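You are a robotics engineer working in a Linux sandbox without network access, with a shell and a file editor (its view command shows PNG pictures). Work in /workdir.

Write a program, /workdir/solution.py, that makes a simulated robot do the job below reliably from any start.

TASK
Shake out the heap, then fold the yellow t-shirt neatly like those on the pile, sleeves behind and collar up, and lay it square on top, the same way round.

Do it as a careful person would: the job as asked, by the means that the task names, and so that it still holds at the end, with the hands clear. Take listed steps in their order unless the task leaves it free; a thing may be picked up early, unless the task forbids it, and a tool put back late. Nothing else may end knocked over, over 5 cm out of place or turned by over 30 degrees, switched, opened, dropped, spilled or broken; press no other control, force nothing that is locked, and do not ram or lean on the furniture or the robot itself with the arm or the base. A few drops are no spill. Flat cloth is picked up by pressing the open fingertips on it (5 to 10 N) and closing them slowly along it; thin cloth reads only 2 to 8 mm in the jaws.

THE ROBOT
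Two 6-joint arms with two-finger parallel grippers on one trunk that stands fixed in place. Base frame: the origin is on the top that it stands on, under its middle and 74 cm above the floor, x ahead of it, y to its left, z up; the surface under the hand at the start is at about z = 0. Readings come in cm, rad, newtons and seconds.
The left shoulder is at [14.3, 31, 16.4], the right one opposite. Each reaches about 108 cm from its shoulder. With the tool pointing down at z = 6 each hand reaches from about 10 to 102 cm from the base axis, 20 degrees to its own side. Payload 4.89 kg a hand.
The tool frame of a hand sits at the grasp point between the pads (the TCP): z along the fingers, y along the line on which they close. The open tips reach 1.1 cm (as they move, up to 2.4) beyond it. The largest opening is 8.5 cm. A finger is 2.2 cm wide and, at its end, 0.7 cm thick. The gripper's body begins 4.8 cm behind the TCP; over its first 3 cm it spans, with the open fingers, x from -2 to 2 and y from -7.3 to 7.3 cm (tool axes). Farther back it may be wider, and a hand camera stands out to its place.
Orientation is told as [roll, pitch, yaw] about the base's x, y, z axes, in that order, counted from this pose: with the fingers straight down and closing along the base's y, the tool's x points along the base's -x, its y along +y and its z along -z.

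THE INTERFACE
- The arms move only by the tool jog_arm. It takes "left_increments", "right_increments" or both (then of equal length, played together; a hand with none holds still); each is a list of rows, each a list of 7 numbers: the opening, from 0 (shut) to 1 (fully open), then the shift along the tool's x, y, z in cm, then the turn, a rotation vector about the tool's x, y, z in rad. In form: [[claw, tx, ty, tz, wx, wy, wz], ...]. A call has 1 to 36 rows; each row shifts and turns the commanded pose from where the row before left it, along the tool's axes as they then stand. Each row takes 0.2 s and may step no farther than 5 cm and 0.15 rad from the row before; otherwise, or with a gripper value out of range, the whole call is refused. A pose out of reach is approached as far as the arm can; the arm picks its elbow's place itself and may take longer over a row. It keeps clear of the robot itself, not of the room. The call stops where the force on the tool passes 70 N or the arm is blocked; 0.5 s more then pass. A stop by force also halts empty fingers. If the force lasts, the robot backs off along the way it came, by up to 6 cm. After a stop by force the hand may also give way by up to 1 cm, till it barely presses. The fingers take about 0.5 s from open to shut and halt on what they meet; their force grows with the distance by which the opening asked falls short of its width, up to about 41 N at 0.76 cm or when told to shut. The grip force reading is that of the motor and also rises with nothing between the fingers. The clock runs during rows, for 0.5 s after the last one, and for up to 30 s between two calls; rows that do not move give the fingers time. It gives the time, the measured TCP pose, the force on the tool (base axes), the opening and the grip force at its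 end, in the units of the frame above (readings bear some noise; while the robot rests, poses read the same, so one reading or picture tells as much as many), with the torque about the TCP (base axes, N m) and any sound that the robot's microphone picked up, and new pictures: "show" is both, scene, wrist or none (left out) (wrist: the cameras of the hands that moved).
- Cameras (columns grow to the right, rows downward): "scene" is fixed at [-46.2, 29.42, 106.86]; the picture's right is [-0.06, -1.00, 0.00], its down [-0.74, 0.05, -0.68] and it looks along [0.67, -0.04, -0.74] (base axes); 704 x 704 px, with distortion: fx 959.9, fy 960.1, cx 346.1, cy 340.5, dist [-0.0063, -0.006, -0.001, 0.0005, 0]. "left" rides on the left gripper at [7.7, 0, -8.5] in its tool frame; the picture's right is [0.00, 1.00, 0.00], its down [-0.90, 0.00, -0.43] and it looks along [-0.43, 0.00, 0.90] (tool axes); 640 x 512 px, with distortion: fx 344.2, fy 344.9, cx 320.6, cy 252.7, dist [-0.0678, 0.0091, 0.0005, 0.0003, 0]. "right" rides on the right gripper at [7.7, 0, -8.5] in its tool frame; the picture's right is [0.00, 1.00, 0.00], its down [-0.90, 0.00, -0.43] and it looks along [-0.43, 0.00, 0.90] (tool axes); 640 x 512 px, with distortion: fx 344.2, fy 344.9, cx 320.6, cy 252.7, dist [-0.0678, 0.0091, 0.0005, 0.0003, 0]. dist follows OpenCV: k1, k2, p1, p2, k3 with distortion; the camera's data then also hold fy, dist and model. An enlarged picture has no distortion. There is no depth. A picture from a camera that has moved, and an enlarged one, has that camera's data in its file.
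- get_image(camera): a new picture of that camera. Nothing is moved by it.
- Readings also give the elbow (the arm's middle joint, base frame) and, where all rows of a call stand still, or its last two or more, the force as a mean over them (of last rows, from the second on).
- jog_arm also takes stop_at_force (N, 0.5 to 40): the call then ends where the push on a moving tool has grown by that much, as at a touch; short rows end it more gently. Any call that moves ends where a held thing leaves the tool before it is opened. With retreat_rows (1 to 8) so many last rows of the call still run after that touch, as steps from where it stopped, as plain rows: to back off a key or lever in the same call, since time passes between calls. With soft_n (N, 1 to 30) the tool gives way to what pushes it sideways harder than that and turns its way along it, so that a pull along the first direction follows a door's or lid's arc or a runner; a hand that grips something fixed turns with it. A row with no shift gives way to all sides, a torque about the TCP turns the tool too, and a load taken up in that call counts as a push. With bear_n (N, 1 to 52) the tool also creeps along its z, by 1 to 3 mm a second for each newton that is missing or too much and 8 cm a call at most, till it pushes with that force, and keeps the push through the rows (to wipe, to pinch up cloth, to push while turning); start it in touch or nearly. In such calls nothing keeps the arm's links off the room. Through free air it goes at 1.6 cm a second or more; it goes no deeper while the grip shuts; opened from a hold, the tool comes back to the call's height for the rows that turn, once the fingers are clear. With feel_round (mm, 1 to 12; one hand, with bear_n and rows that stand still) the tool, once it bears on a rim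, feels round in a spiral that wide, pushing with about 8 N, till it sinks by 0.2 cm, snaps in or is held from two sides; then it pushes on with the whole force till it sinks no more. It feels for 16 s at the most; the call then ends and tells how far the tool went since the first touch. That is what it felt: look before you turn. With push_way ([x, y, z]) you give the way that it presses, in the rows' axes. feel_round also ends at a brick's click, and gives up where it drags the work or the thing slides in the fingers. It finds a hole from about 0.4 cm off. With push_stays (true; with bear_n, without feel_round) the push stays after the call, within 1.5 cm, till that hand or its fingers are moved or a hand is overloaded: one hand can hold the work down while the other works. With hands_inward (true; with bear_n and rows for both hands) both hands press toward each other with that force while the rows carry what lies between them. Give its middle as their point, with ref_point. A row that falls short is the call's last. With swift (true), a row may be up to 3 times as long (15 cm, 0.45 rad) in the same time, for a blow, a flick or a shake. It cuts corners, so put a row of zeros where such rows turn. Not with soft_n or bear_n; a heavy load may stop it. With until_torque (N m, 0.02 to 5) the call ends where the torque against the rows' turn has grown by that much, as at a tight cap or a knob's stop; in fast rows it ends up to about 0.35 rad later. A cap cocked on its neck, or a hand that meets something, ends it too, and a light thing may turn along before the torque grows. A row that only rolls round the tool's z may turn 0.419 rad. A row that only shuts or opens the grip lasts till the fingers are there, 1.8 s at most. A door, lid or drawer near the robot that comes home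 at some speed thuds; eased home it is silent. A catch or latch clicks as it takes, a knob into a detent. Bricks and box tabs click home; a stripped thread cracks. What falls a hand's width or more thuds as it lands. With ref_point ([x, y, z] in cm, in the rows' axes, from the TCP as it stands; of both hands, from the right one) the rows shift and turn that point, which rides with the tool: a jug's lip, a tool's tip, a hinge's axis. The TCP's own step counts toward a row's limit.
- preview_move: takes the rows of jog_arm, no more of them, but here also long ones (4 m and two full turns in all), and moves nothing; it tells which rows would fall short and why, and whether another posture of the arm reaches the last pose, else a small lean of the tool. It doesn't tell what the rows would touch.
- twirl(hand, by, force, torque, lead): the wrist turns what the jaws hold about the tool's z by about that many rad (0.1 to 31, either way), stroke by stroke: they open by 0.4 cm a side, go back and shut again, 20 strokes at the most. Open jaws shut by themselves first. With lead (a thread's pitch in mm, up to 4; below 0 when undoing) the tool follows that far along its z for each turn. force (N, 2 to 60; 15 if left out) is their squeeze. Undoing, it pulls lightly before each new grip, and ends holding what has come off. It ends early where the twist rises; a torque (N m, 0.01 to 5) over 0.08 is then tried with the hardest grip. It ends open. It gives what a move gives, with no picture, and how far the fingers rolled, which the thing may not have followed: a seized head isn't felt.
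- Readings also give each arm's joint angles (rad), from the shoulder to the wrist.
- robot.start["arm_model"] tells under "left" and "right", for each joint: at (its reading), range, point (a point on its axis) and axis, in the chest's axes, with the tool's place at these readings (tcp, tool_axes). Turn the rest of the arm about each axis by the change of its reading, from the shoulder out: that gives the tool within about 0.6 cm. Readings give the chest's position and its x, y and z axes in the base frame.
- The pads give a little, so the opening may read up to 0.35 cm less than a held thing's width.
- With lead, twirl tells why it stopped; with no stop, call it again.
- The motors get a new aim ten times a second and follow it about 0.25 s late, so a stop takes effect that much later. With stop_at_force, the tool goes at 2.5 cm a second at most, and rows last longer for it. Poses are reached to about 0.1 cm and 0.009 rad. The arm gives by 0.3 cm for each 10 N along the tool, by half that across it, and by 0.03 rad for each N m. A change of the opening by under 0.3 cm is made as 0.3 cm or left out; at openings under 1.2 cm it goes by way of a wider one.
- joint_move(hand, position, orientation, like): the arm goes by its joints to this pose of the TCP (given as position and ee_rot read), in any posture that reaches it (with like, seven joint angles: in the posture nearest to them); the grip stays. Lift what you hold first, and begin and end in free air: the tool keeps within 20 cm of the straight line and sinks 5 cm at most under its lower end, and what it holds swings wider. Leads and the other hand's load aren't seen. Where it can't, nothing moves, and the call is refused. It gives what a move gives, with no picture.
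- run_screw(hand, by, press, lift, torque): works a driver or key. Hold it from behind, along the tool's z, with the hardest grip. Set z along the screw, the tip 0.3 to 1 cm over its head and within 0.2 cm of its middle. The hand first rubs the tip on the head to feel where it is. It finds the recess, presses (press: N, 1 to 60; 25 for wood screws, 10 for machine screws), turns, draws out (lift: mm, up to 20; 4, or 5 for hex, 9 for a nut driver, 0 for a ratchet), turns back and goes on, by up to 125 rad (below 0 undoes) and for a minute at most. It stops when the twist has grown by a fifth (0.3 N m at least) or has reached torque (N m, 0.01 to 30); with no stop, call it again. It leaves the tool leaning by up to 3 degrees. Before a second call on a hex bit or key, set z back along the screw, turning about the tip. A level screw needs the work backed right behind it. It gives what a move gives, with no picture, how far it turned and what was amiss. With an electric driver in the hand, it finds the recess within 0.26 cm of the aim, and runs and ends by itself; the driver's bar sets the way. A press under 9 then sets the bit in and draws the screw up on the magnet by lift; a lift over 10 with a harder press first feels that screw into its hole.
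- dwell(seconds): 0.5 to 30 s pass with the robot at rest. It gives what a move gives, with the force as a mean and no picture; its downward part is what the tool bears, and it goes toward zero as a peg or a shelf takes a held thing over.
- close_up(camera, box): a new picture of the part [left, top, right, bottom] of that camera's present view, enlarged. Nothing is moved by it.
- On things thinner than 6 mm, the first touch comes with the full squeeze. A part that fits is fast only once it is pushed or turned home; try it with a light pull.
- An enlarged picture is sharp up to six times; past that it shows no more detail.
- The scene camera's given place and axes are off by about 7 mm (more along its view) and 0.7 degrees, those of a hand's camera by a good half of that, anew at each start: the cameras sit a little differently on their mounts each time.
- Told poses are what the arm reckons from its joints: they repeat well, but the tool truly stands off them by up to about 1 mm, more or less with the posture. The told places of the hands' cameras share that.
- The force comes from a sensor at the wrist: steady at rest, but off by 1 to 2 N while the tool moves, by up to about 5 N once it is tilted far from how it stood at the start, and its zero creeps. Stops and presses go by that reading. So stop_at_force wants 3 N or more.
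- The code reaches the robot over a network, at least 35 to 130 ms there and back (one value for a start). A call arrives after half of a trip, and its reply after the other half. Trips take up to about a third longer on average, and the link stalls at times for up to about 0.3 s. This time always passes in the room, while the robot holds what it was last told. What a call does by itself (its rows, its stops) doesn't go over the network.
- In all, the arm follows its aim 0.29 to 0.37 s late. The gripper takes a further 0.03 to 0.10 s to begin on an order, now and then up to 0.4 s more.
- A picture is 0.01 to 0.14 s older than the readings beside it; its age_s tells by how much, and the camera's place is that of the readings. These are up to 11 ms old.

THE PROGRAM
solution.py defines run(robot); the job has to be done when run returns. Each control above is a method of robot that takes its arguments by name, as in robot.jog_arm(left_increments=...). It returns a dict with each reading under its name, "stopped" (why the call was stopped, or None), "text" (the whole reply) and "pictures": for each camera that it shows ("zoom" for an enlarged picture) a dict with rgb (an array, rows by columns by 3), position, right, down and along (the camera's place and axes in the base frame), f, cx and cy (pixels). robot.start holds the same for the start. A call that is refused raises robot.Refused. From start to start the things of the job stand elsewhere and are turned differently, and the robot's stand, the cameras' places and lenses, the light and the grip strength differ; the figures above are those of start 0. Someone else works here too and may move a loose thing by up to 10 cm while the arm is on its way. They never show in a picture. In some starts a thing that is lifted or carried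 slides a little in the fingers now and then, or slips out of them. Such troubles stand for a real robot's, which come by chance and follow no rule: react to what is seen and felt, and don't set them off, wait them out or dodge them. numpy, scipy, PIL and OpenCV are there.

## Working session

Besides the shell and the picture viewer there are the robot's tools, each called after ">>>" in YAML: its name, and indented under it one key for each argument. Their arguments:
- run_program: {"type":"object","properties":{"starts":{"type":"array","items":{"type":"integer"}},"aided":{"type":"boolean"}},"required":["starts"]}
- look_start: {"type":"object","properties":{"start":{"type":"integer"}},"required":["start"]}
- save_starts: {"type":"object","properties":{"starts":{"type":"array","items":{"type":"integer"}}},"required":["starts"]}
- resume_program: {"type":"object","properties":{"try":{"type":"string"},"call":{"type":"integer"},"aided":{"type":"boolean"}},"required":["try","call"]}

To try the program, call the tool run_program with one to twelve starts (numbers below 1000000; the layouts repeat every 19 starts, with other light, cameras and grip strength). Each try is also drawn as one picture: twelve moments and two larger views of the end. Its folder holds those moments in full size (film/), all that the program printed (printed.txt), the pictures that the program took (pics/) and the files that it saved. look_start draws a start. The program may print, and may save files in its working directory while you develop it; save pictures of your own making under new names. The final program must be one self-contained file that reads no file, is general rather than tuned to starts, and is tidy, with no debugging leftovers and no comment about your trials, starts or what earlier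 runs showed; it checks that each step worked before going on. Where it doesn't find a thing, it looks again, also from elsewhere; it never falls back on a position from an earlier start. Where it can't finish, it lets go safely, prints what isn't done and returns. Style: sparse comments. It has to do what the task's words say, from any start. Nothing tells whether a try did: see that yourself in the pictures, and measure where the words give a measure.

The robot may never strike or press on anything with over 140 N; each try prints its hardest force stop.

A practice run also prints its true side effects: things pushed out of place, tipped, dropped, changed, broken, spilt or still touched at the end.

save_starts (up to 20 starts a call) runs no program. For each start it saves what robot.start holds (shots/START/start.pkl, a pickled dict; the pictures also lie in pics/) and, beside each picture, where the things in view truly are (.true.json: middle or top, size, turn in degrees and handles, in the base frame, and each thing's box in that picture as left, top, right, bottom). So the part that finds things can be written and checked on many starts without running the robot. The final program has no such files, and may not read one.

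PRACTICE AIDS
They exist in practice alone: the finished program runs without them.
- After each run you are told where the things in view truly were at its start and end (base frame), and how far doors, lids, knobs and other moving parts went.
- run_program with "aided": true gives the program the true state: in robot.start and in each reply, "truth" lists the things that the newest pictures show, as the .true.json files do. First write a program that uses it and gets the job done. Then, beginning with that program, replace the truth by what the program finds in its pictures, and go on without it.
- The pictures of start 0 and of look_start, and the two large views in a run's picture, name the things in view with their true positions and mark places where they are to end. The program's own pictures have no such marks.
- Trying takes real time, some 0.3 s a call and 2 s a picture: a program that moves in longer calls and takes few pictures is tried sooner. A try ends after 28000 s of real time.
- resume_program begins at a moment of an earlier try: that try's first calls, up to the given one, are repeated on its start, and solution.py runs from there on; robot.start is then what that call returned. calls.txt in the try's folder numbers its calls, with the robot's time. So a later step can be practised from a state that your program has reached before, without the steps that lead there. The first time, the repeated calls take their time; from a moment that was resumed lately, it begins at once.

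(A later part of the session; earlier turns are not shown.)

```bash
cd /workdir && cat src/a_motion.py
```

```text
"""Shakes out a heaped t-shirt, folds it and lays it on the pile. Lengths in cm, base frame."""
from itertools import chain, permutations, product

import cv2
import numpy as np
from scipy import ndimage
from scipy.optimize import least_squares
from scipy.spatial.transform import Rotation
from scipy.stats import theilslopes

HANDS = ("left", "right")
OTHER = {"left": "right", "right": "left"}
UP = np.array([0.0, 0.0, 1.0])
DOWN = np.diag([-1.0, 1.0, -1.0])
FULL_OPENING = 8.5


class Trouble(Exception):
    pass


def vec(*values):
    return np.array(values, float)


def at(xy, z):
    return vec(xy[0], xy[1], z)


def unit(v):
    return v / np.maximum(np.linalg.norm(v, axis=-1, keepdims=True), 1e-9)


def perp(v):
    return vec(-v[1], v[0])


def heading(v):
    return float(np.degrees(np.arctan2(v[1], v[0])))


def direction(degrees):
    return vec(np.cos(np.radians(degrees)), np.sin(np.radians(degrees)))


def wrap(degrees, period=360.0):
    return (degrees + period / 2) % period - period / 2


def spin(axis, angle):
    return cv2.Rodrigues(np.asarray(axis, float) * angle)[0]


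def rotvec(R):
    return Rotation.from_matrix(R).as_rotvec()


def tool(yaw=0.0, lean=0.0, roll=0.0):
    """Tool axes: fingers down, leaning by `lean` degrees towards the heading `yaw`, closing across it."""
    return Rotation.from_euler("xyz", [roll, -lean, yaw], degrees=True).as_matrix() @ DOWN


def tipped(R, way, degrees):
    """The same tool with its fingers swung towards the level direction `way`."""
    return spin(np.cross(-UP, at(unit(way), 0)), np.radians(degrees)) @ R


def blend(a, b, t):
    return a[0] + (b[0] - a[0]) * t, turned(a[1], b[1], t), b[2]


def tips(p, R, claw=0.0):
    """The pose that puts the shut fingertips at p."""
    return p - 2.4 * R[:, 2], R, claw


def turned(R, Q, t):
    return spin(rotvec(Q @ R.T), t) @ R


def tip_reach(opening):
    """How far the fingertips stand beyond the TCP."""
    return np.sqrt(5.7 ** 2 - (opening / 2 - 0.6) ** 2) - 3.3


# ---------------------------------------------------------------- arm model

class Arm:
    """Kinematics and a capsule outline of one arm, for many joint settings at once."""
    JOINTS = [0, 1, 3, 4, 5, 6]
    # base, shoulder, upper arm, elbow, forearm, three wrist links, palm, camera, sensor box, knuckles, fingertips
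    RADII = vec(7.2, 6.2, 5.4, 6.0, 4.2, 4.2, 4.2, 4.2, 2.2, 2.2, 2.0, 1.3, 1.0)
    GUARD = vec(1.0, 1.0, 3.0, 1.3, 2.0, 0.0, 1.5)

    def __init__(self, model, chest):
        self.zero = np.array(model["at"])[self.JOINTS]
        self.limits = np.array(model["range"])[self.JOINTS]
        self.points = np.array(model["point"])[self.JOINTS] + chest
        self.axes = np.array([unit(a) for a in np.array(model["axis"])[self.JOINTS]])
        self.skew = np.array([np.cross(np.eye(3), a) for a in self.axes])
        self.tcp = np.array(model["tcp"]) + chest
        self.tool = Rotation.from_matrix(np.array(model["tool_axes"]).T).as_matrix()

    def forward(self, q):
        angle = (q - self.zero)[..., None, None]
        turns = np.eye(3) + np.sin(angle) * self.skew + (1 - np.cos(angle)) * (self.skew @ self.skew)
        R, t, points, axes = np.eye(3), np.zeros((len(q), 3)), np.zeros((len(q), 6, 3)), np.zeros((len(q), 6, 3))
        for i in range(6):
            points[:, i], axes[:, i] = R @ self.points[i] + t, R @ self.axes[i]
            R = R @ turns[:, i]
            t = points[:, i] - R @ self.points[i]
        return R @ self.tcp + t, R @ self.tool, points, axes

    def inverse(self, p, R, q):
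        for _ in range(10):
            x, Q, points, axes = self.forward(q)
            miss = np.hstack([p - x, 10 * np.cross(Q, R, axis=1).sum(2)])
            if np.abs(miss).max() < 0.1:
                break
            J = np.dstack([np.cross(axes, x[:, None] - points), 20 * axes])
            step = (J @ np.linalg.solve(J.transpose(0, 2, 1) @ J + np.eye(6), miss[..., None]))[..., 0]
            q = np.clip(q + step / np.maximum(1, np.abs(step).max(1, keepdims=True) / 0.4), *self.limits.T)
        return q, np.linalg.norm(miss, axis=1)

    def links(self, q, claw):
        x, R, P, _ = self.forward(q)
        X, Y, Z = R.transpose(2, 0, 1)
        P, claw = P.transpose(1, 0, 2), np.reshape(claw, (-1, 1))
        inward = unit(P[1] - P[0])
        elbow, palm, heel = P[2] + 13.1 * inward, (3.6 + 1.6 * claw) * Y, (1.5 + 4.0 * claw) * Y
        return np.array([(P[0] - 16 * UP, P[0] + UP), (P[0], P[1] + 1.5 * inward), (P[1], elbow),
                         (elbow + 1.5 * inward, P[2]), (P[2], P[3]), (P[3] - 1.8 * inward, P[4]),
                         (P[4] - 1.8 * unit(P[5] - P[4]), P[5]), (P[5] - 1.8 * Z, x - 14 * Z),
                         (x - 7 * Z - palm, x - 7 * Z + palm),
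                         (x - 12 * Z + 3 * X, x - 10.5 * Z + 9.5 * X),
                         (x - 9.5 * Z - 4.5 * X, x - 13 * Z - 4.5 * X),
                         (x - 3.3 * Z - heel, x - 3.3 * Z + heel), (x - 4.3 * claw * Y, x + 4.3 * claw * Y)]).transpose(2, 0, 1, 3)


MAST = np.array([[(0, 0, 0), (0, 0, 3)], [(-6, 0, 11), (6, 0, 11)], [(-2, 0, 10), (-16, 0, 70)]], float)
MAST_RADII = vec(5.5, 3.0, 2.5)


def gap(A, ra, B, rb):
    """Least distance between two sets of capsules, for each leading index."""
    def dot(u, v):
        return np.einsum("...k,...k", u, v)
    a, b = (A[..., 1, :] - A[..., 0, :])[..., :, None, :], (B[..., 1, :] - B[..., 0, :])[..., None, :, :]
    r = A[..., :, None, 0, :] - B[..., None, :, 0, :]
    aa, bb, ab, ar, br = dot(a, a) + 1e-6, dot(b, b) + 1e-6, dot(a, b), dot(a, r), dot(b, r)
    s = np.clip((ab * br - ar * bb) / (aa * bb - ab * ab), 0, 1)
    t = np.clip((ab * s + br) / bb, 0, 1)
    s = np.clip((ab * t - ar) / aa, 0, 1)
    return (np.linalg.norm(r + s[..., None] * a - t[..., None] * b, axis=-1) - ra[:, None] - rb).min((-1, -2))


# ---------------------------------------------------------------- moving

READY = {"left": (vec(40, 26, 32), tool(-20, -5), None), "right": (vec(40, -18, 32), tool(20, -5), None)}


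class Hands:
    def __init__(self, robot):
        self.robot = robot
        self.now = robot.start
        if "arm_model" not in self.now:  #dbg
            self.now = dict(self.now, arm_model=pickle.load(open("/workdir/shots/14/start.pkl", "rb"))["arm_model"])  #dbg
        chest = vec(*self.now["chest position"])
        self.arms = {h: Arm(self.now["arm_model"][h], chest) for h in HANDS}
        self.claw = {h: float(np.clip(self.width(h) / FULL_OPENING, 0, 1)) for h in HANDS}
        self.walls, self.pile = vec(99, 99), None

    def holds(self, hand):
        return self.claw[hand] == 0 and self.width(hand) > 0.11

    def width(self, hand):
        return self.now[hand + "_width"]

    def force(self, hand):
        return vec(*self.now[hand + "_force"])

    def position(self, hand):
        return vec(*self.now[hand + "_position"])

    def axes(self, hand):
        return Rotation.from_euler("xyz", self.now[hand + "_ee_rot"]).as_matrix() @ DOWN

    def pose(self, hand):
        return self.position(hand), self.axes(hand), self.claw[hand]

    def backed(self, hand, distance):
        """The way point that lies so far back along the fingers."""
        return (self.position(hand) - distance * self.axes(hand)[:, 2],)

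    def joints(self, hand):
        return vec(*self.now[hand + "_joint angles"])[Arm.JOINTS]

    def room(self, links):
        """Clearance of one arm from the walls, the table, the pile, the mast and itself."""
        r = Arm.RADII
        pile = np.full(len(links), 99.0)
        if self.pile:
            points = links[:, 1:, :1] + np.linspace(0, 1, 5)[:, None] * (links[:, 1:, 1:] - links[:, 1:, :1])
            pile = (self.pile.outside(points) - r[1:, None]).min((1, 2))
        x, y = self.walls + (-1.5, 1.5)
        rails = np.array([[(x, -90, 13), (x, 90, 13)], [(x, -90, 17), (x, 90, 17)], [(-50, y, 14), (90, y, 14)]])
        walls = np.minimum((self.walls + (-1, 1.5) - links[:, 2:, :, :2] - r[2:, None, None]).min((1, 2, 3)),
                           gap(links[:, 2:], r[2:], rails, vec(3, 3, 3)))
        return np.min([pile, walls, 4 * walls - 1.5, gap(links[:, 2:], r[2:], MAST, MAST_RADII),
                       (links[:, 3:11, :, 2] - r[3:11, None]).min((1, 2)) + 1.5,
                       gap(links[:, 6:], r[6:] + Arm.GUARD, links[:, :3], r[:3]),
                       gap(links[:, 8:], r[8:], links[:, 4:5], r[4:5])], 0)

    def follow(self, hand, paths, lead=0):
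        """The arm's links along equally long paths, and each path's own clearance (far below zero when out of reach)."""
        arm = self.arms[hand]
        P, R, claw = (np.array([[pose[k] for pose in path] for path in paths]) for k in range(3))
        q = np.tile(self.joints(hand), (len(paths), 1))
        p0, R0, _ = self.pose(hand)
        turn = Rotation.from_matrix(R[:, 0] @ R0.T).as_rotvec()
        for k in np.arange(1, lead) / lead:
            q, _ = arm.inverse(p0 + k * (P[:, 0] - p0), Rotation.from_rotvec(k * turn).as_matrix() @ R0, q)
        settings, misses = [], []
        for i in range(P.shape[1]):
            q, miss = arm.inverse(P[:, i], R[:, i], q)
            settings.append(q)
            misses.append(miss)
        q, miss = np.stack(settings, 1).reshape(-1, 6), np.stack(misses, 1).ravel()
        links = arm.links(q, claw.ravel())
        slack = np.c_[q - arm.limits[:, 0], arm.limits[:, 1] - q, q[:, 2] - 0.15, 2.66 - q[:, 2], np.abs(np.sin(q[:, 4])) - 0.15].min(1)
        room = np.where(miss > 0.5, -20 - miss, np.minimum(self.room(links), 2 + 20 * slack))
        return links.reshape(*claw.shape, *links.shape[1:]), room.reshape(claw.shape).min(1)

    @staticmethod
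    def apart(one, other):
        return gap(one, Arm.RADII, other, Arm.RADII).min(-1) - 3

    def clearance(self, paths):
        followed = {h: self.follow(h, [paths.get(h) or [self.pose(h)]]) for h in HANDS}
        return min(*(followed[h][1][0] for h in paths), self.apart(followed["left"][0], followed["right"][0])[0])

    def choose(self, options, enough=2.0):
        """Of each hand's (cost, way) options, those that are cheap and leave room; also how much room."""
        def penalty(room):
            return 2 * np.maximum(0, enough - room) + 6 * np.maximum(0, 0.6 - room)

        ranked = []
        for h, choices in options.items():
            cost = np.array([choice[0] for choice in choices])
            links, room = self.follow(h, [choice[1] for choice in choices], lead=5)
            if len(options) == 1:
                room = np.minimum(room, self.apart(links, self.follow(OTHER[h], [[self.pose(OTHER[h])]])[0]))
            cost = cost + penalty(room)
            order = np.argsort(cost)[:60]
            ranked.append((order, cost[order], links[order], room[order]))
        picks = np.indices([len(entry[0]) for entry in ranked]).reshape(len(ranked), -1)
        cost = sum(entry[1][pick] for entry, pick in zip(ranked, picks))
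        room = np.min([entry[3][pick] for entry, pick in zip(ranked, picks)], 0)
        unchecked = np.full(len(room), len(ranked) > 1)
        while unchecked[np.argmin(cost)]:
            order = np.argsort(cost)
            batch = order[unchecked[order]][:30]
            apart = self.apart(*(entry[2][pick[batch]] for entry, pick in zip(ranked, picks)))
            cost[batch] += penalty(apart)
            room[batch], unchecked[batch] = np.minimum(room[batch], apart), False
        best = np.argmin(cost)
        print("    choose: room %.1f cost %.1f" % (room[best], cost[best]))  #dbg
        return {h: options[h][entry[0][pick[best]]][1] for h, entry, pick in zip(options, ranked, picks)}, room[best]

    def trace(self, ways, step=4.8, turn=0.145, start=None):
        """Rows of poses through way points (position, axes, claw); what is left out stays as it was."""
        last = {h: self.pose(h) for h in ways} | (start or {})
        paths = {h: [] for h in ways}
        for i in range(max(map(len, ways.values()))):
            goal, rows = {}, 1
            for h, way in ways.items():
                given = (*way[i], None, None) if i < len(way) else (None,) * 3
                goal[h] = tuple(last[h][k] if given[k] is None else given[k] for k in range(3))
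                rows = max(rows, np.linalg.norm(goal[h][0] - last[h][0]) / (step[i] if np.ndim(step) else step),
                           np.linalg.norm(rotvec(goal[h][1] @ last[h][1].T)) / turn)
            rows = int(np.ceil(rows))
            for h in ways:
                paths[h] += [blend(last[h], goal[h], k / rows) for k in range(1, rows + 1)]
            last = goal
        return paths

    def play(self, paths, **options):
        """Runs the rows; tells whether the hands got to their end. A hand that is pushed hard or loses its cloth is trouble."""
        rows = max(map(len, paths.values()))
        holders = [h for h in HANDS if self.holds(h) and all(pose[2] == 0 for pose in paths.get(h, []))]
        most = 3 if options.get("swift") else 1
        for part in np.array_split(np.arange(rows), int(np.ceil(rows / 35))):
            increments = {}
            for h, path in paths.items():
                p, R, _ = self.pose(h)
                increments[h + "_increments"] = table = []
                for i in part:
                    target, axes, self.claw[h] = path[min(i, len(path) - 1)]
                    shift, turn = R.T @ (target - p), rotvec(R.T @ axes)
                    shift *= min(1, 4.99 * most / max(np.linalg.norm(shift), 1e-9))
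                    turn *= min(1, 0.1495 * most / max(np.linalg.norm(turn), 1e-9))
                    table.append([float(v) for v in (self.claw[h], *shift, *turn)])
                    p, R = p + R @ shift, R @ spin(turn, 1)
            self.now = self.robot.jog_arm(**increments, **options)
            stopped = self.now["stopped"]
            if stopped: print("stopped:", stopped[:150])  #dbg
            if stopped and "force" in stopped and "stop_at_force" not in options:
                raise Trouble("a hand ran into something")
            if not all(self.holds(h) for h in holders):
                raise Trouble("the shirt slipped out of a hand")
            if stopped:
                return False
        off = max(np.linalg.norm(self.position(h) - path[-1][0]) for h, path in paths.items())
        if off > 1.5 and "bear_n" not in options: print("fell short", round(off, 1), self.now.get("text", "")[:300])  #dbg
        return off < 1.5 or "bear_n" in options

    def go(self, ways, step=4.8):
        """Steadily through way points, going on once from where the rows were broken off."""
        paths = self.trace(ways, step)
        room = self.clearance(paths)
        if room < 1.0: print("  tight", round(room, 1), why(self, paths))  #dbg
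        if room < min(-1.5, self.clearance({h: [self.pose(h)] for h in ways}) - 1):
            raise Trouble("no clear way for the arms")
        if self.play(paths):
            return
        off = sum(np.linalg.norm([pose[0] - self.position(h) for pose in path], axis=1) for h, path in paths.items())
        if off[-1] > 3 and not self.play({h: path[np.argmin(off):] for h, path in paths.items()}):
            raise Trouble("an arm was held up")

    def route(self, goals):
        """Legs to one pose for each hand: straight, one hand after the other, or by a detour."""
        routes = [[goals]]
        if len(goals) > 1:
            routes += [[{h: goals[h]} for h in order] for order in (HANDS, HANDS[::-1])]
        routes += [[{h: READY[h] for h in via}, {h: goals.get(h, self.pose(h)) for h in {*goals, *via}}] for via in (HANDS[:1], HANDS[1:], HANDS)]
        routes += [[{h: READY[h]} for h in order] + [{h: goals.get(h, self.pose(h)) for h in HANDS}] for order in (HANDS, HANDS[::-1])]
        enough, best = min(2.0, self.clearance({h: [self.pose(h)] for h in goals}) - 0.3), None
        for legs in routes:
            paths = self.trace({h: [leg.get(h, (None,)) for leg in legs] for h in HANDS if any(h in leg for leg in legs)}, 8, 0.3)
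            room = self.clearance(paths)
            if not best or room > best[0] + 0.3:
                best = room, legs
                worst = paths  #dbg
            if room >= min(enough, self.clearance({h: path[-1:] for h, path in paths.items()}) - 0.3):
                break
        if best[0] < 1: print("  tight travel", round(best[0], 1), why(self, worst))  #dbg
        if best[0] < min(-1.5, enough - 1):
            raise Trouble("no clear way for the arms")
        return best[1]

    def travel(self, goals):
        """Quickly through free air; where an arm is held up, back a little and by another way."""
        for _ in range(3):
            for leg in self.route(goals):
                before = {h: self.pose(h) for h in leg}
                ways = {h: [goal] for h, goal in leg.items()}
                if not (self.play(self.trace(ways, 9, 0.3), swift=True) or self.play(self.trace(ways))):
                    break
            else:
                return
            self.play(self.trace({h: [blend(self.pose(h), pose, 0.3)] for h, pose in before.items()}))
            self.play(self.trace({h: [blend(self.pose(h), READY[h], 0.5)] for h in before}))
        raise Trouble("an arm was held up")

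    def picture(self, camera, box=None):
        if box is None:
            reply = self.robot.get_image(camera=camera)
        else:
            reply = self.robot.close_up(camera=camera, box=[int(v) for v in box])
        self.truth = reply.get("truth")  #dbg
        return reply["pictures"][camera if box is None else "zoom"]
```

```bash
cd /workdir && cat src/b_see.py
```

```text
# ---------------------------------------------------------------- seeing

def project(picture, points):
    d = np.asarray(points, float) - picture["position"]
    depth = np.maximum(d @ picture["along"], 1e-3)
    x, y = np.clip(d @ picture["right"] / depth, -2, 2), np.clip(d @ picture["down"] / depth, -2, 2)
    if picture.get("dist") is not None:
        k1, k2, p1, p2, k3 = picture["dist"]
        r = x * x + y * y
        gain = 1 + r * (k1 + r * (k2 + r * k3))
        x, y = x * gain + 2 * p1 * x * y + p2 * (r + 2 * x * x), y * gain + p1 * (r + 2 * y * y) + 2 * p2 * x * y
    return np.stack([picture["cx"] + picture["f"] * x, picture["cy"] + picture.get("fy", picture["f"]) * y], -1)


def tidy(mask, operation, radius):
    disk = cv2.getStructuringElement(cv2.MORPH_ELLIPSE, (2 * int(radius) + 1,) * 2)
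    return cv2.morphologyEx(mask.astype(np.uint8), operation, disk) > 0


def largest(mask):
    count, labels, stats, _ = cv2.connectedComponentsWithStats(mask.astype(np.uint8))
    return labels == 1 + np.argmax(stats[1:, cv2.CC_STAT_AREA]) if count > 1 else mask


def along(points, step):
    """Evenly spaced points on a line through the given ones."""
    points = np.asarray(points, float)
    run = np.r_[0, np.cumsum(np.linalg.norm(np.diff(points, axis=0), axis=1))]
    marks = np.linspace(0, run[-1], max(2, int(run[-1] / step) + 1))
    return np.stack([np.interp(marks, run, column) for column in points.T], -1)


class Frame:
    """Level coordinates (a, b): a along `axis` from `origin`, b to its left."""

    def __init__(self, origin, axis):
        self.origin, self.axis, self.side = np.asarray(origin, float), unit(axis), perp(unit(axis))

    def place(self, ab):
        return self.origin + np.asarray(ab, float) @ np.array([self.axis, self.side])

    def local(self, xy):
        return (np.asarray(xy) - self.origin) @ np.array([self.axis, self.side]).T

    def moved(self, a=0.0, b=0.0, degrees=0.0):
        return Frame(self.place((a, b)), direction(heading(self.axis) + degrees))


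class Plan:
    """A picture redrawn as a map of the level plane at height z; x runs up the map and y to its left."""
    SCALE = 6
    CORNER = vec(72, 85)
    SIZE = (80, 145)

    def __init__(self, picture, z, walls):
        self.picture, self.z, self.eye = picture, z, np.asarray(picture["position"])
        rows, columns = np.indices((self.SIZE[0] * self.SCALE, self.SIZE[1] * self.SCALE))
        self.xy = self.place(np.stack([columns, rows], -1))
        coarse = self.place(np.stack(np.meshgrid(*(np.arange(n) * self.SCALE + (self.SCALE - 1) / 2 for n in self.SIZE[::-1])), -1))
        uv = project(picture, np.dstack([coarse, np.full(self.SIZE, z)])).astype(np.float32)
        uv = cv2.resize(uv, None, fx=self.SCALE, fy=self.SCALE, interpolation=cv2.INTER_LINEAR)
        height, width = picture["rgb"].shape[:2]
        rgb = cv2.remap(np.ascontiguousarray(picture["rgb"]), uv[..., 0], uv[..., 1], cv2.INTER_LINEAR).astype(np.float32)
        self.seen = (uv[..., 0] > 1) & (uv[..., 0] < width - 2) & (uv[..., 1] > 1) & (uv[..., 1] < height - 2)
        self.table = self.seen & (self.xy[..., 0] > -4) & (self.xy < walls + 1).all(-1)
        smooth = cv2.GaussianBlur(rgb, (0, 0), 0.8) + 4
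        some = smooth[::4, ::4][self.table[::4, ::4]]
        plain = some[(some.min(-1) > 0.55 * some.max(-1)) & (some[:, 1] > 70)]
        self.colour = smooth / (np.median(plain, 0) if len(plain) > 50 else np.ones(3) * smooth.max()).astype(np.float32)

    def place(self, pixels):
        return self.CORNER - np.asarray(pixels, float)[..., ::-1] / self.SCALE

    def pixel(self, xy):
        return ((self.CORNER - np.asarray(xy)) * self.SCALE)[..., ::-1]

    def sample(self, image, xy):
        where = np.moveaxis(self.pixel(xy)[..., ::-1], -1, 0)
        return ndimage.map_coordinates(np.asarray(image, np.float32), where, order=1, mode="nearest")

    def raised(self, xy, z):
        """Where things that the plan shows at xy are if their height is z."""
        return self.eye[:2] + (xy - self.eye[:2]) * (self.eye[2] - z) / (self.eye[2] - self.z)

    def lowered(self, xy, z):
        return self.eye[:2] + (xy - self.eye[:2]) * (self.eye[2] - self.z) / (self.eye[2] - z)

    def yellow(self):
        red, green, blue = np.moveaxis(self.colour, -1, 0)
        return tidy(self.table & (blue < 0.55 * green) & (red < 1.6 * green) & (green > 0.14), cv2.MORPH_OPEN, 1)

    def cloth(self):
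        """The yellow shirt with its print, or None."""
        yellow = self.yellow()
        yellow &= largest(tidy(yellow, cv2.MORPH_CLOSE, self.SCALE))
        if yellow.sum() < 60 * self.SCALE ** 2:
            return None
        dark = (self.colour[..., 1] < 0.5) & tidy(yellow, cv2.MORPH_CLOSE, 3 * self.SCALE)
        whole = largest(tidy(yellow | dark, cv2.MORPH_CLOSE, 1))
        blots = tidy(dark & ~yellow, cv2.MORPH_OPEN, 0.6 * self.SCALE)
        return Shape(self, largest(tidy(yellow | blots, cv2.MORPH_CLOSE, 1) & whole), blots)

    def coloured(self):
        """The largest garment-sized patch of one strong colour other than the shirt's, or None."""
        tint = np.log(self.colour)
        tint -= tint.mean(-1, keepdims=True)
        strong = self.table & (np.linalg.norm(tint, axis=-1) > 0.3) & (self.colour.max(-1) > 0.25) & ~tidy(self.yellow(), cv2.MORPH_DILATE, 3)
        _, labels, stats, _ = cv2.connectedComponentsWithStats(tidy(strong, cv2.MORPH_OPEN, 2 * self.SCALE).astype(np.uint8))
        patch = largest((stats[:, 2:4].max(1) < 40 * self.SCALE)[labels])
        if patch.sum() < 60 * self.SCALE ** 2:
            return None
        hue = np.median(tint[patch], 0)
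        share = tint @ (hue / (hue @ hue))
        alike = self.table & (share > 0.5) & (np.linalg.norm(tint - share[..., None] * hue, axis=-1) < 0.3) & (self.colour.max(-1) > 0.2)
        return Shape(self, largest(tidy(alike & tidy(patch, cv2.MORPH_DILATE, self.SCALE), cv2.MORPH_OPEN, 3)))

    def walls(self):
        """Where the table ends ahead and to the left: at a dark joint, or else where the view ends."""
        light = np.where(self.seen & ~tidy(self.yellow(), cv2.MORPH_DILATE, 15), np.log(self.colour.mean(-1)), np.nan)[::-1, ::-1]
        x, y = self.xy[::-1, 0, 0], self.xy[0, ::-1, 1]
        ends = []
        for places, strip in ((x, light[:, (y > -25) & (y < 40)]), (y, light[(x > 22) & (x < 56)].T)):
            usable = (places > 45) & (np.isfinite(strip).mean(1) > 0.2)
            places, profile = places[usable], np.nanmedian(strip[usable], 1)
            depth = ndimage.grey_closing(profile, 3 * self.SCALE) - profile
            first = np.argmax(depth > 0.1)
            ends.append(places[first + np.argmax(depth[first:first + 9])] if depth.max() > 0.1 else places[-1])
        return vec(*ends)


class Shape:
    """A patch on a plan."""

    def __init__(self, plan, mask, blots=None):
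        contour = max(cv2.findContours(mask.astype(np.uint8), cv2.RETR_EXTERNAL, cv2.CHAIN_APPROX_NONE)[0], key=len)
        self.plan, self.mask = plan, cv2.fillPoly(np.zeros(mask.shape, np.uint8), [contour], 1) > 0
        edge = ndimage.gaussian_filter1d(plan.place(contour[:, 0]), 1.2, axis=0, mode="wrap")
        edge = edge[::1 if cv2.contourArea(edge.astype(np.float32), True) > 0 else -1]
        self.outline = along(np.vstack([edge, edge[:1]]), 0.25)[:-1]
        self.points = plan.xy[::2, ::2][self.mask[::2, ::2]]
        self.area, self.middle = self.mask.sum() / plan.SCALE ** 2, self.points.mean(0)
        self.blots = None if blots is None else plan.xy[blots & self.mask]
        self.whole = plan.sample(tidy(plan.seen, cv2.MORPH_ERODE, 3), self.outline).min() > 0.5
        inner, outer = (cv2.distanceTransform(m.astype(np.uint8), cv2.DIST_L2, 5) for m in (self.mask, ~self.mask))
        self.depth = (inner - outer) / plan.SCALE

    def inside(self, xy):
        """How far places lie within the outline."""
        return self.plan.sample(self.depth, xy)

    def nearest(self, xy):
        return self.outline[np.argmin(np.linalg.norm(self.outline - xy, axis=1))]

    def inward(self, xy, radius=4.0):
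        return unit(self.points[np.linalg.norm(self.points - xy, axis=1) < radius].mean(0) - xy)

    def farthest(self, way):
        return self.outline[np.argmax(self.outline @ way)]

    def sharpness(self, span=6):
        """How far the outline turns outward at each of its points."""
        before, after = unit(self.outline - np.roll(self.outline, span, 0)), unit(np.roll(self.outline, -span, 0) - self.outline)
        return np.arctan2(before[:, 0] * after[:, 1] - before[:, 1] * after[:, 0], (before * after).sum(1))

    def corners(self):
        sharpness = self.sharpness(10)
        return self.outline[(sharpness > 0.6) & (sharpness == ndimage.maximum_filter1d(sharpness, 25, mode="wrap"))]

    def corner(self, xy, radius):
        """Index of the sharpest point of the outline near a place."""
        off = np.linalg.norm(self.outline - xy, axis=1)
        return int(np.argmax(np.where(off < off.min() + radius, self.sharpness(), -9)))

    def fit(self, frame, model):
        """The frame, shifted and turned so that the model's points lie on the outline."""
        change = least_squares(lambda m: self.inside(frame.moved(*(m - 10)).place(model)), np.full(3, 10.0), loss="cauchy",
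                               f_scale=0.7, diff_step=0.01, x_scale=(1, 1, 3), max_nfev=15).x
        return frame.moved(*(change - 10))

    def match(self, model, first, second):
        """Misfit and frame of the best place, heading away from the robot, for a piece of outline between two corners."""
        span, frames = np.linalg.norm(second - first), []
        for i in range(0, len(self.outline), 2):
            ahead = np.roll(self.outline, -i, 0)[:int(6 * span)]
            j = np.argmax(np.linalg.norm(ahead - ahead[0], axis=1) > span)
            axis = direction(heading(ahead[j] - ahead[0]) - heading(second - first))
            frames.append(Frame(ahead[0], axis).moved(*-first))

        def misfit(frames):
            return np.sqrt((np.minimum(np.abs(self.inside(np.array([f.place(model) for f in frames]))), 2) ** 2).mean(1))

        frames = [f for f in frames if f.axis[0] > -0.2] or frames
        frames = [self.fit(frames[i], model) for i in np.argsort(misfit(frames))[:6]]
        blunt = np.maximum(0, 0.7 - self.sharpness())
        scores = misfit(frames) + [0.5 * sum(blunt[self.corner(f.place(p), 1.5)] for p in (first, second)) for f in frames]
        return scores.min(), frames[np.argmin(scores)]


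# ---------------------------------------------------------------- the shirt and the pile

# Half the outline of the flat shirt as (a, b): a down from the line of the neck points, b to the side.
NAPE, NECK, SHOULDER, CUFF, CUFF_END, ARMPIT, HEM = (np.array(p, float) for p in (
    (1.6, 0), (0, 5.5), (5.7, 15.4), (13.5, 26.2), (21.4, 20.2), (19, 17.2), (47, 17.2)))


def mirrored(ab, side):
    return np.asarray(ab) * (1, side)


def both_sides(ab):
    return np.vstack([ab, mirrored(ab, -1)])


COLLAR = both_sides(along([NAPE, (1.2, 3), NECK, NECK + 0.65 * (SHOULDER - NECK)], 0.7))
ARM = np.vstack([along([(0.9, 2.5), NECK, NECK + 0.3 * (SHOULDER - NECK)], 0.5),
                 along([NECK, SHOULDER, CUFF, CUFF + 0.7 * (CUFF_END - CUFF)], 1.0)])
BODY = both_sides(along([ARMPIT + (3, 0), HEM - (3, 0)], 1.5))


def find_neck(shape):
    """The frame of the neck, from the collar or from one shoulder with its sleeve, and that sleeve's side; or None."""
    found = [(*shape.match(COLLAR, NECK, mirrored(NECK, -1)), 0),
             (*shape.match(ARM, CUFF, NECK), 1),
             (*shape.match(mirrored(ARM, -1), mirrored(NECK, -1), mirrored(CUFF, -1)), -1)]
    print("    neck fits", [round(float(f[0]), 2) for f in found])  #dbg
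    misfit, frame, side = min(found, key=lambda f: f[0])
    return (frame, side) if misfit < 0.52 else None


def find_shoulders(shape, frame, side):
    """Places on the shoulders, by side, found along the outline from the neck points, and their b; or None."""
    outline, sharpness = shape.outline, shape.sharpness()
    first = side or 1
    necks = {first: shape.corner(frame.place(mirrored(NECK, first)), 1.5)}
    ahead = (necks[first] + first * np.arange(70)) % len(outline)
    ahead = ahead[np.abs(np.linalg.norm(outline[ahead] - outline[ahead[0]], axis=1) - 2 * NECK[1]) < 2.2]
    if not len(ahead):
        return None
    necks[-first] = ahead[np.argmax(sharpness[ahead])]
    ways = {s: outline[(neck - s * np.arange(90)) % len(outline)] for s, neck in necks.items()}
    # A shoulder close to the far edge may lie under its sleeve; then both are taken nearer to the neck.
    for reach in np.arange(9, 4, -0.5):
        ends = {s: way[np.argmax(np.linalg.norm(way - way[0], axis=1) > reach)] for s, way in ways.items()}
        if max(end[0] for end in ends.values()) < outline[:, 0].max() - 7.5:
            break
    return (ends, NECK[1] + 0.87 * reach) if 0.75 < np.linalg.norm(ends[1] - ends[-1]) / (2 * NECK[1] + 1.75 * reach) < 1.2 else None


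def find_hem(shape):
    """The corners of a straight edge of the hem's length at the far side, by side; or None."""
    ends = {s: shape.farthest(vec(1, 0.8 * s)) for s in (1, -1)}
    straight = np.abs(shape.inside(np.linspace(ends[1], ends[-1], 9))).max() < 2.5
    return ends if straight and shape.area > 1000 and -9 < np.linalg.norm(ends[1] - ends[-1]) - 2 * HEM[1] < 4 else None


def lies_flat(shape, frame):
    """The frame of the whole shirt if it lies spread out with both sleeves showing, or None."""
    frame = shape.fit(frame, np.vstack([COLLAR, BODY]))
    a, b = frame.local(shape.outline).T
    hem = a[(a > 30) & (np.abs(b) < 13)]
    print("    flat? sides %.2f" % np.abs(shape.inside(frame.place(BODY))).mean(), "hem", np.percentile(hem, [0, 100]).round(1) if len(hem) else None, "sleeves", b.min().round(1), b.max().round(1), frame.origin.round(1), round(heading(frame.axis), 1))  #dbg
    square = np.abs(shape.inside(frame.place(BODY))).mean() < 0.8 and len(hem) and hem.min() > HEM[0] - 5.5 and np.ptp(hem) < 3.5
    return frame if square and min(b.max(), -b.min()) > HEM[1] + 1.5 else None


def height_of(above, aside):
    """The height of a flat top that two shapes show, from the edge that is turned away from the second view."""
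    normals = -unit(np.roll(aside.outline, -4, 0) - np.roll(aside.outline, 4, 0)) @ np.array([[0, 1], [-1, 0]])
    edge = aside.outline[normals @ unit(above.plan.eye[:2] - aside.plan.eye[:2]) > 0.7]
    heights = np.arange(1, 16, 0.1)
    return heights[np.argmin([np.median(np.abs(above.inside(above.plan.lowered(aside.plan.raised(edge, z), z)))) for z in heights])]


class Pile:
    """The top shirt of the pile: its frame (from the middle towards the collar), length, width and height."""

    RIM = 0.5  # the rounded, shaded edge that the colour patch leaves out

    def __init__(self, shape):
        middle, _, angle = cv2.minAreaRect(shape.outline.astype(np.float32))
        frames = [Frame(middle, direction(angle + turn)) for turn in (0, 90, 180, 270)]
        frame = max(frames, key=lambda f: self.collar_likeness(shape, f))
        for _ in range(2):
            a, b = frame.local(shape.outline).T
            flank = (a > 0.8 * a.min()) & (a < 0.55 * a.max())
            sides = [theilslopes(b[flank & (s * b > 0)], a[flank & (s * b > 0)])[:2] for s in (1, -1)]
            slope, shift = np.mean(sides, 0)
            rear, front = np.median(a[(a < 0) & (np.abs(b) < 0.7 * b.max())]), np.percentile(a, 98.5)
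            frame = frame.moved((rear + front) / 2, shift, np.degrees(slope))
        self.frame, self.shape, self.top = frame, shape, shape.plan.z + 1.5 * self.RIM
        self.length, self.width = front - rear + 2 * self.RIM, sides[0][1] - sides[1][1] + 2 * self.RIM

    @staticmethod
    def collar_likeness(shape, frame):
        """How clearly a dark seam runs in an arc at this end."""
        light, front = np.log(shape.plan.colour.mean(-1)), np.percentile(frame.local(shape.outline)[:, 0], 90)
        arc = np.array([direction(degrees) for degrees in range(120, 241, 5)])
        centres = np.array(list(product(front + np.arange(-2, 2, 0.25), np.arange(-1.5, 1.6, 0.5))))[:, None]
        inner, seam, outer = (shape.plan.sample(light, frame.place(centres + radius * arc)) for radius in (5.4, 6.3, 7.2))
        return np.median(np.minimum(inner, outer) - seam, axis=1).max()

    def outside(self, points):
        """Distance of points in space from the pile."""
        beyond = np.abs(self.frame.local(points[..., :2])) - vec(self.length, self.width) / 2
        beyond = np.concatenate([beyond, points[..., 2:] - self.top], -1)
        return np.linalg.norm(np.maximum(beyond, 0), axis=-1) + np.minimum(beyond.max(-1), 0)
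```

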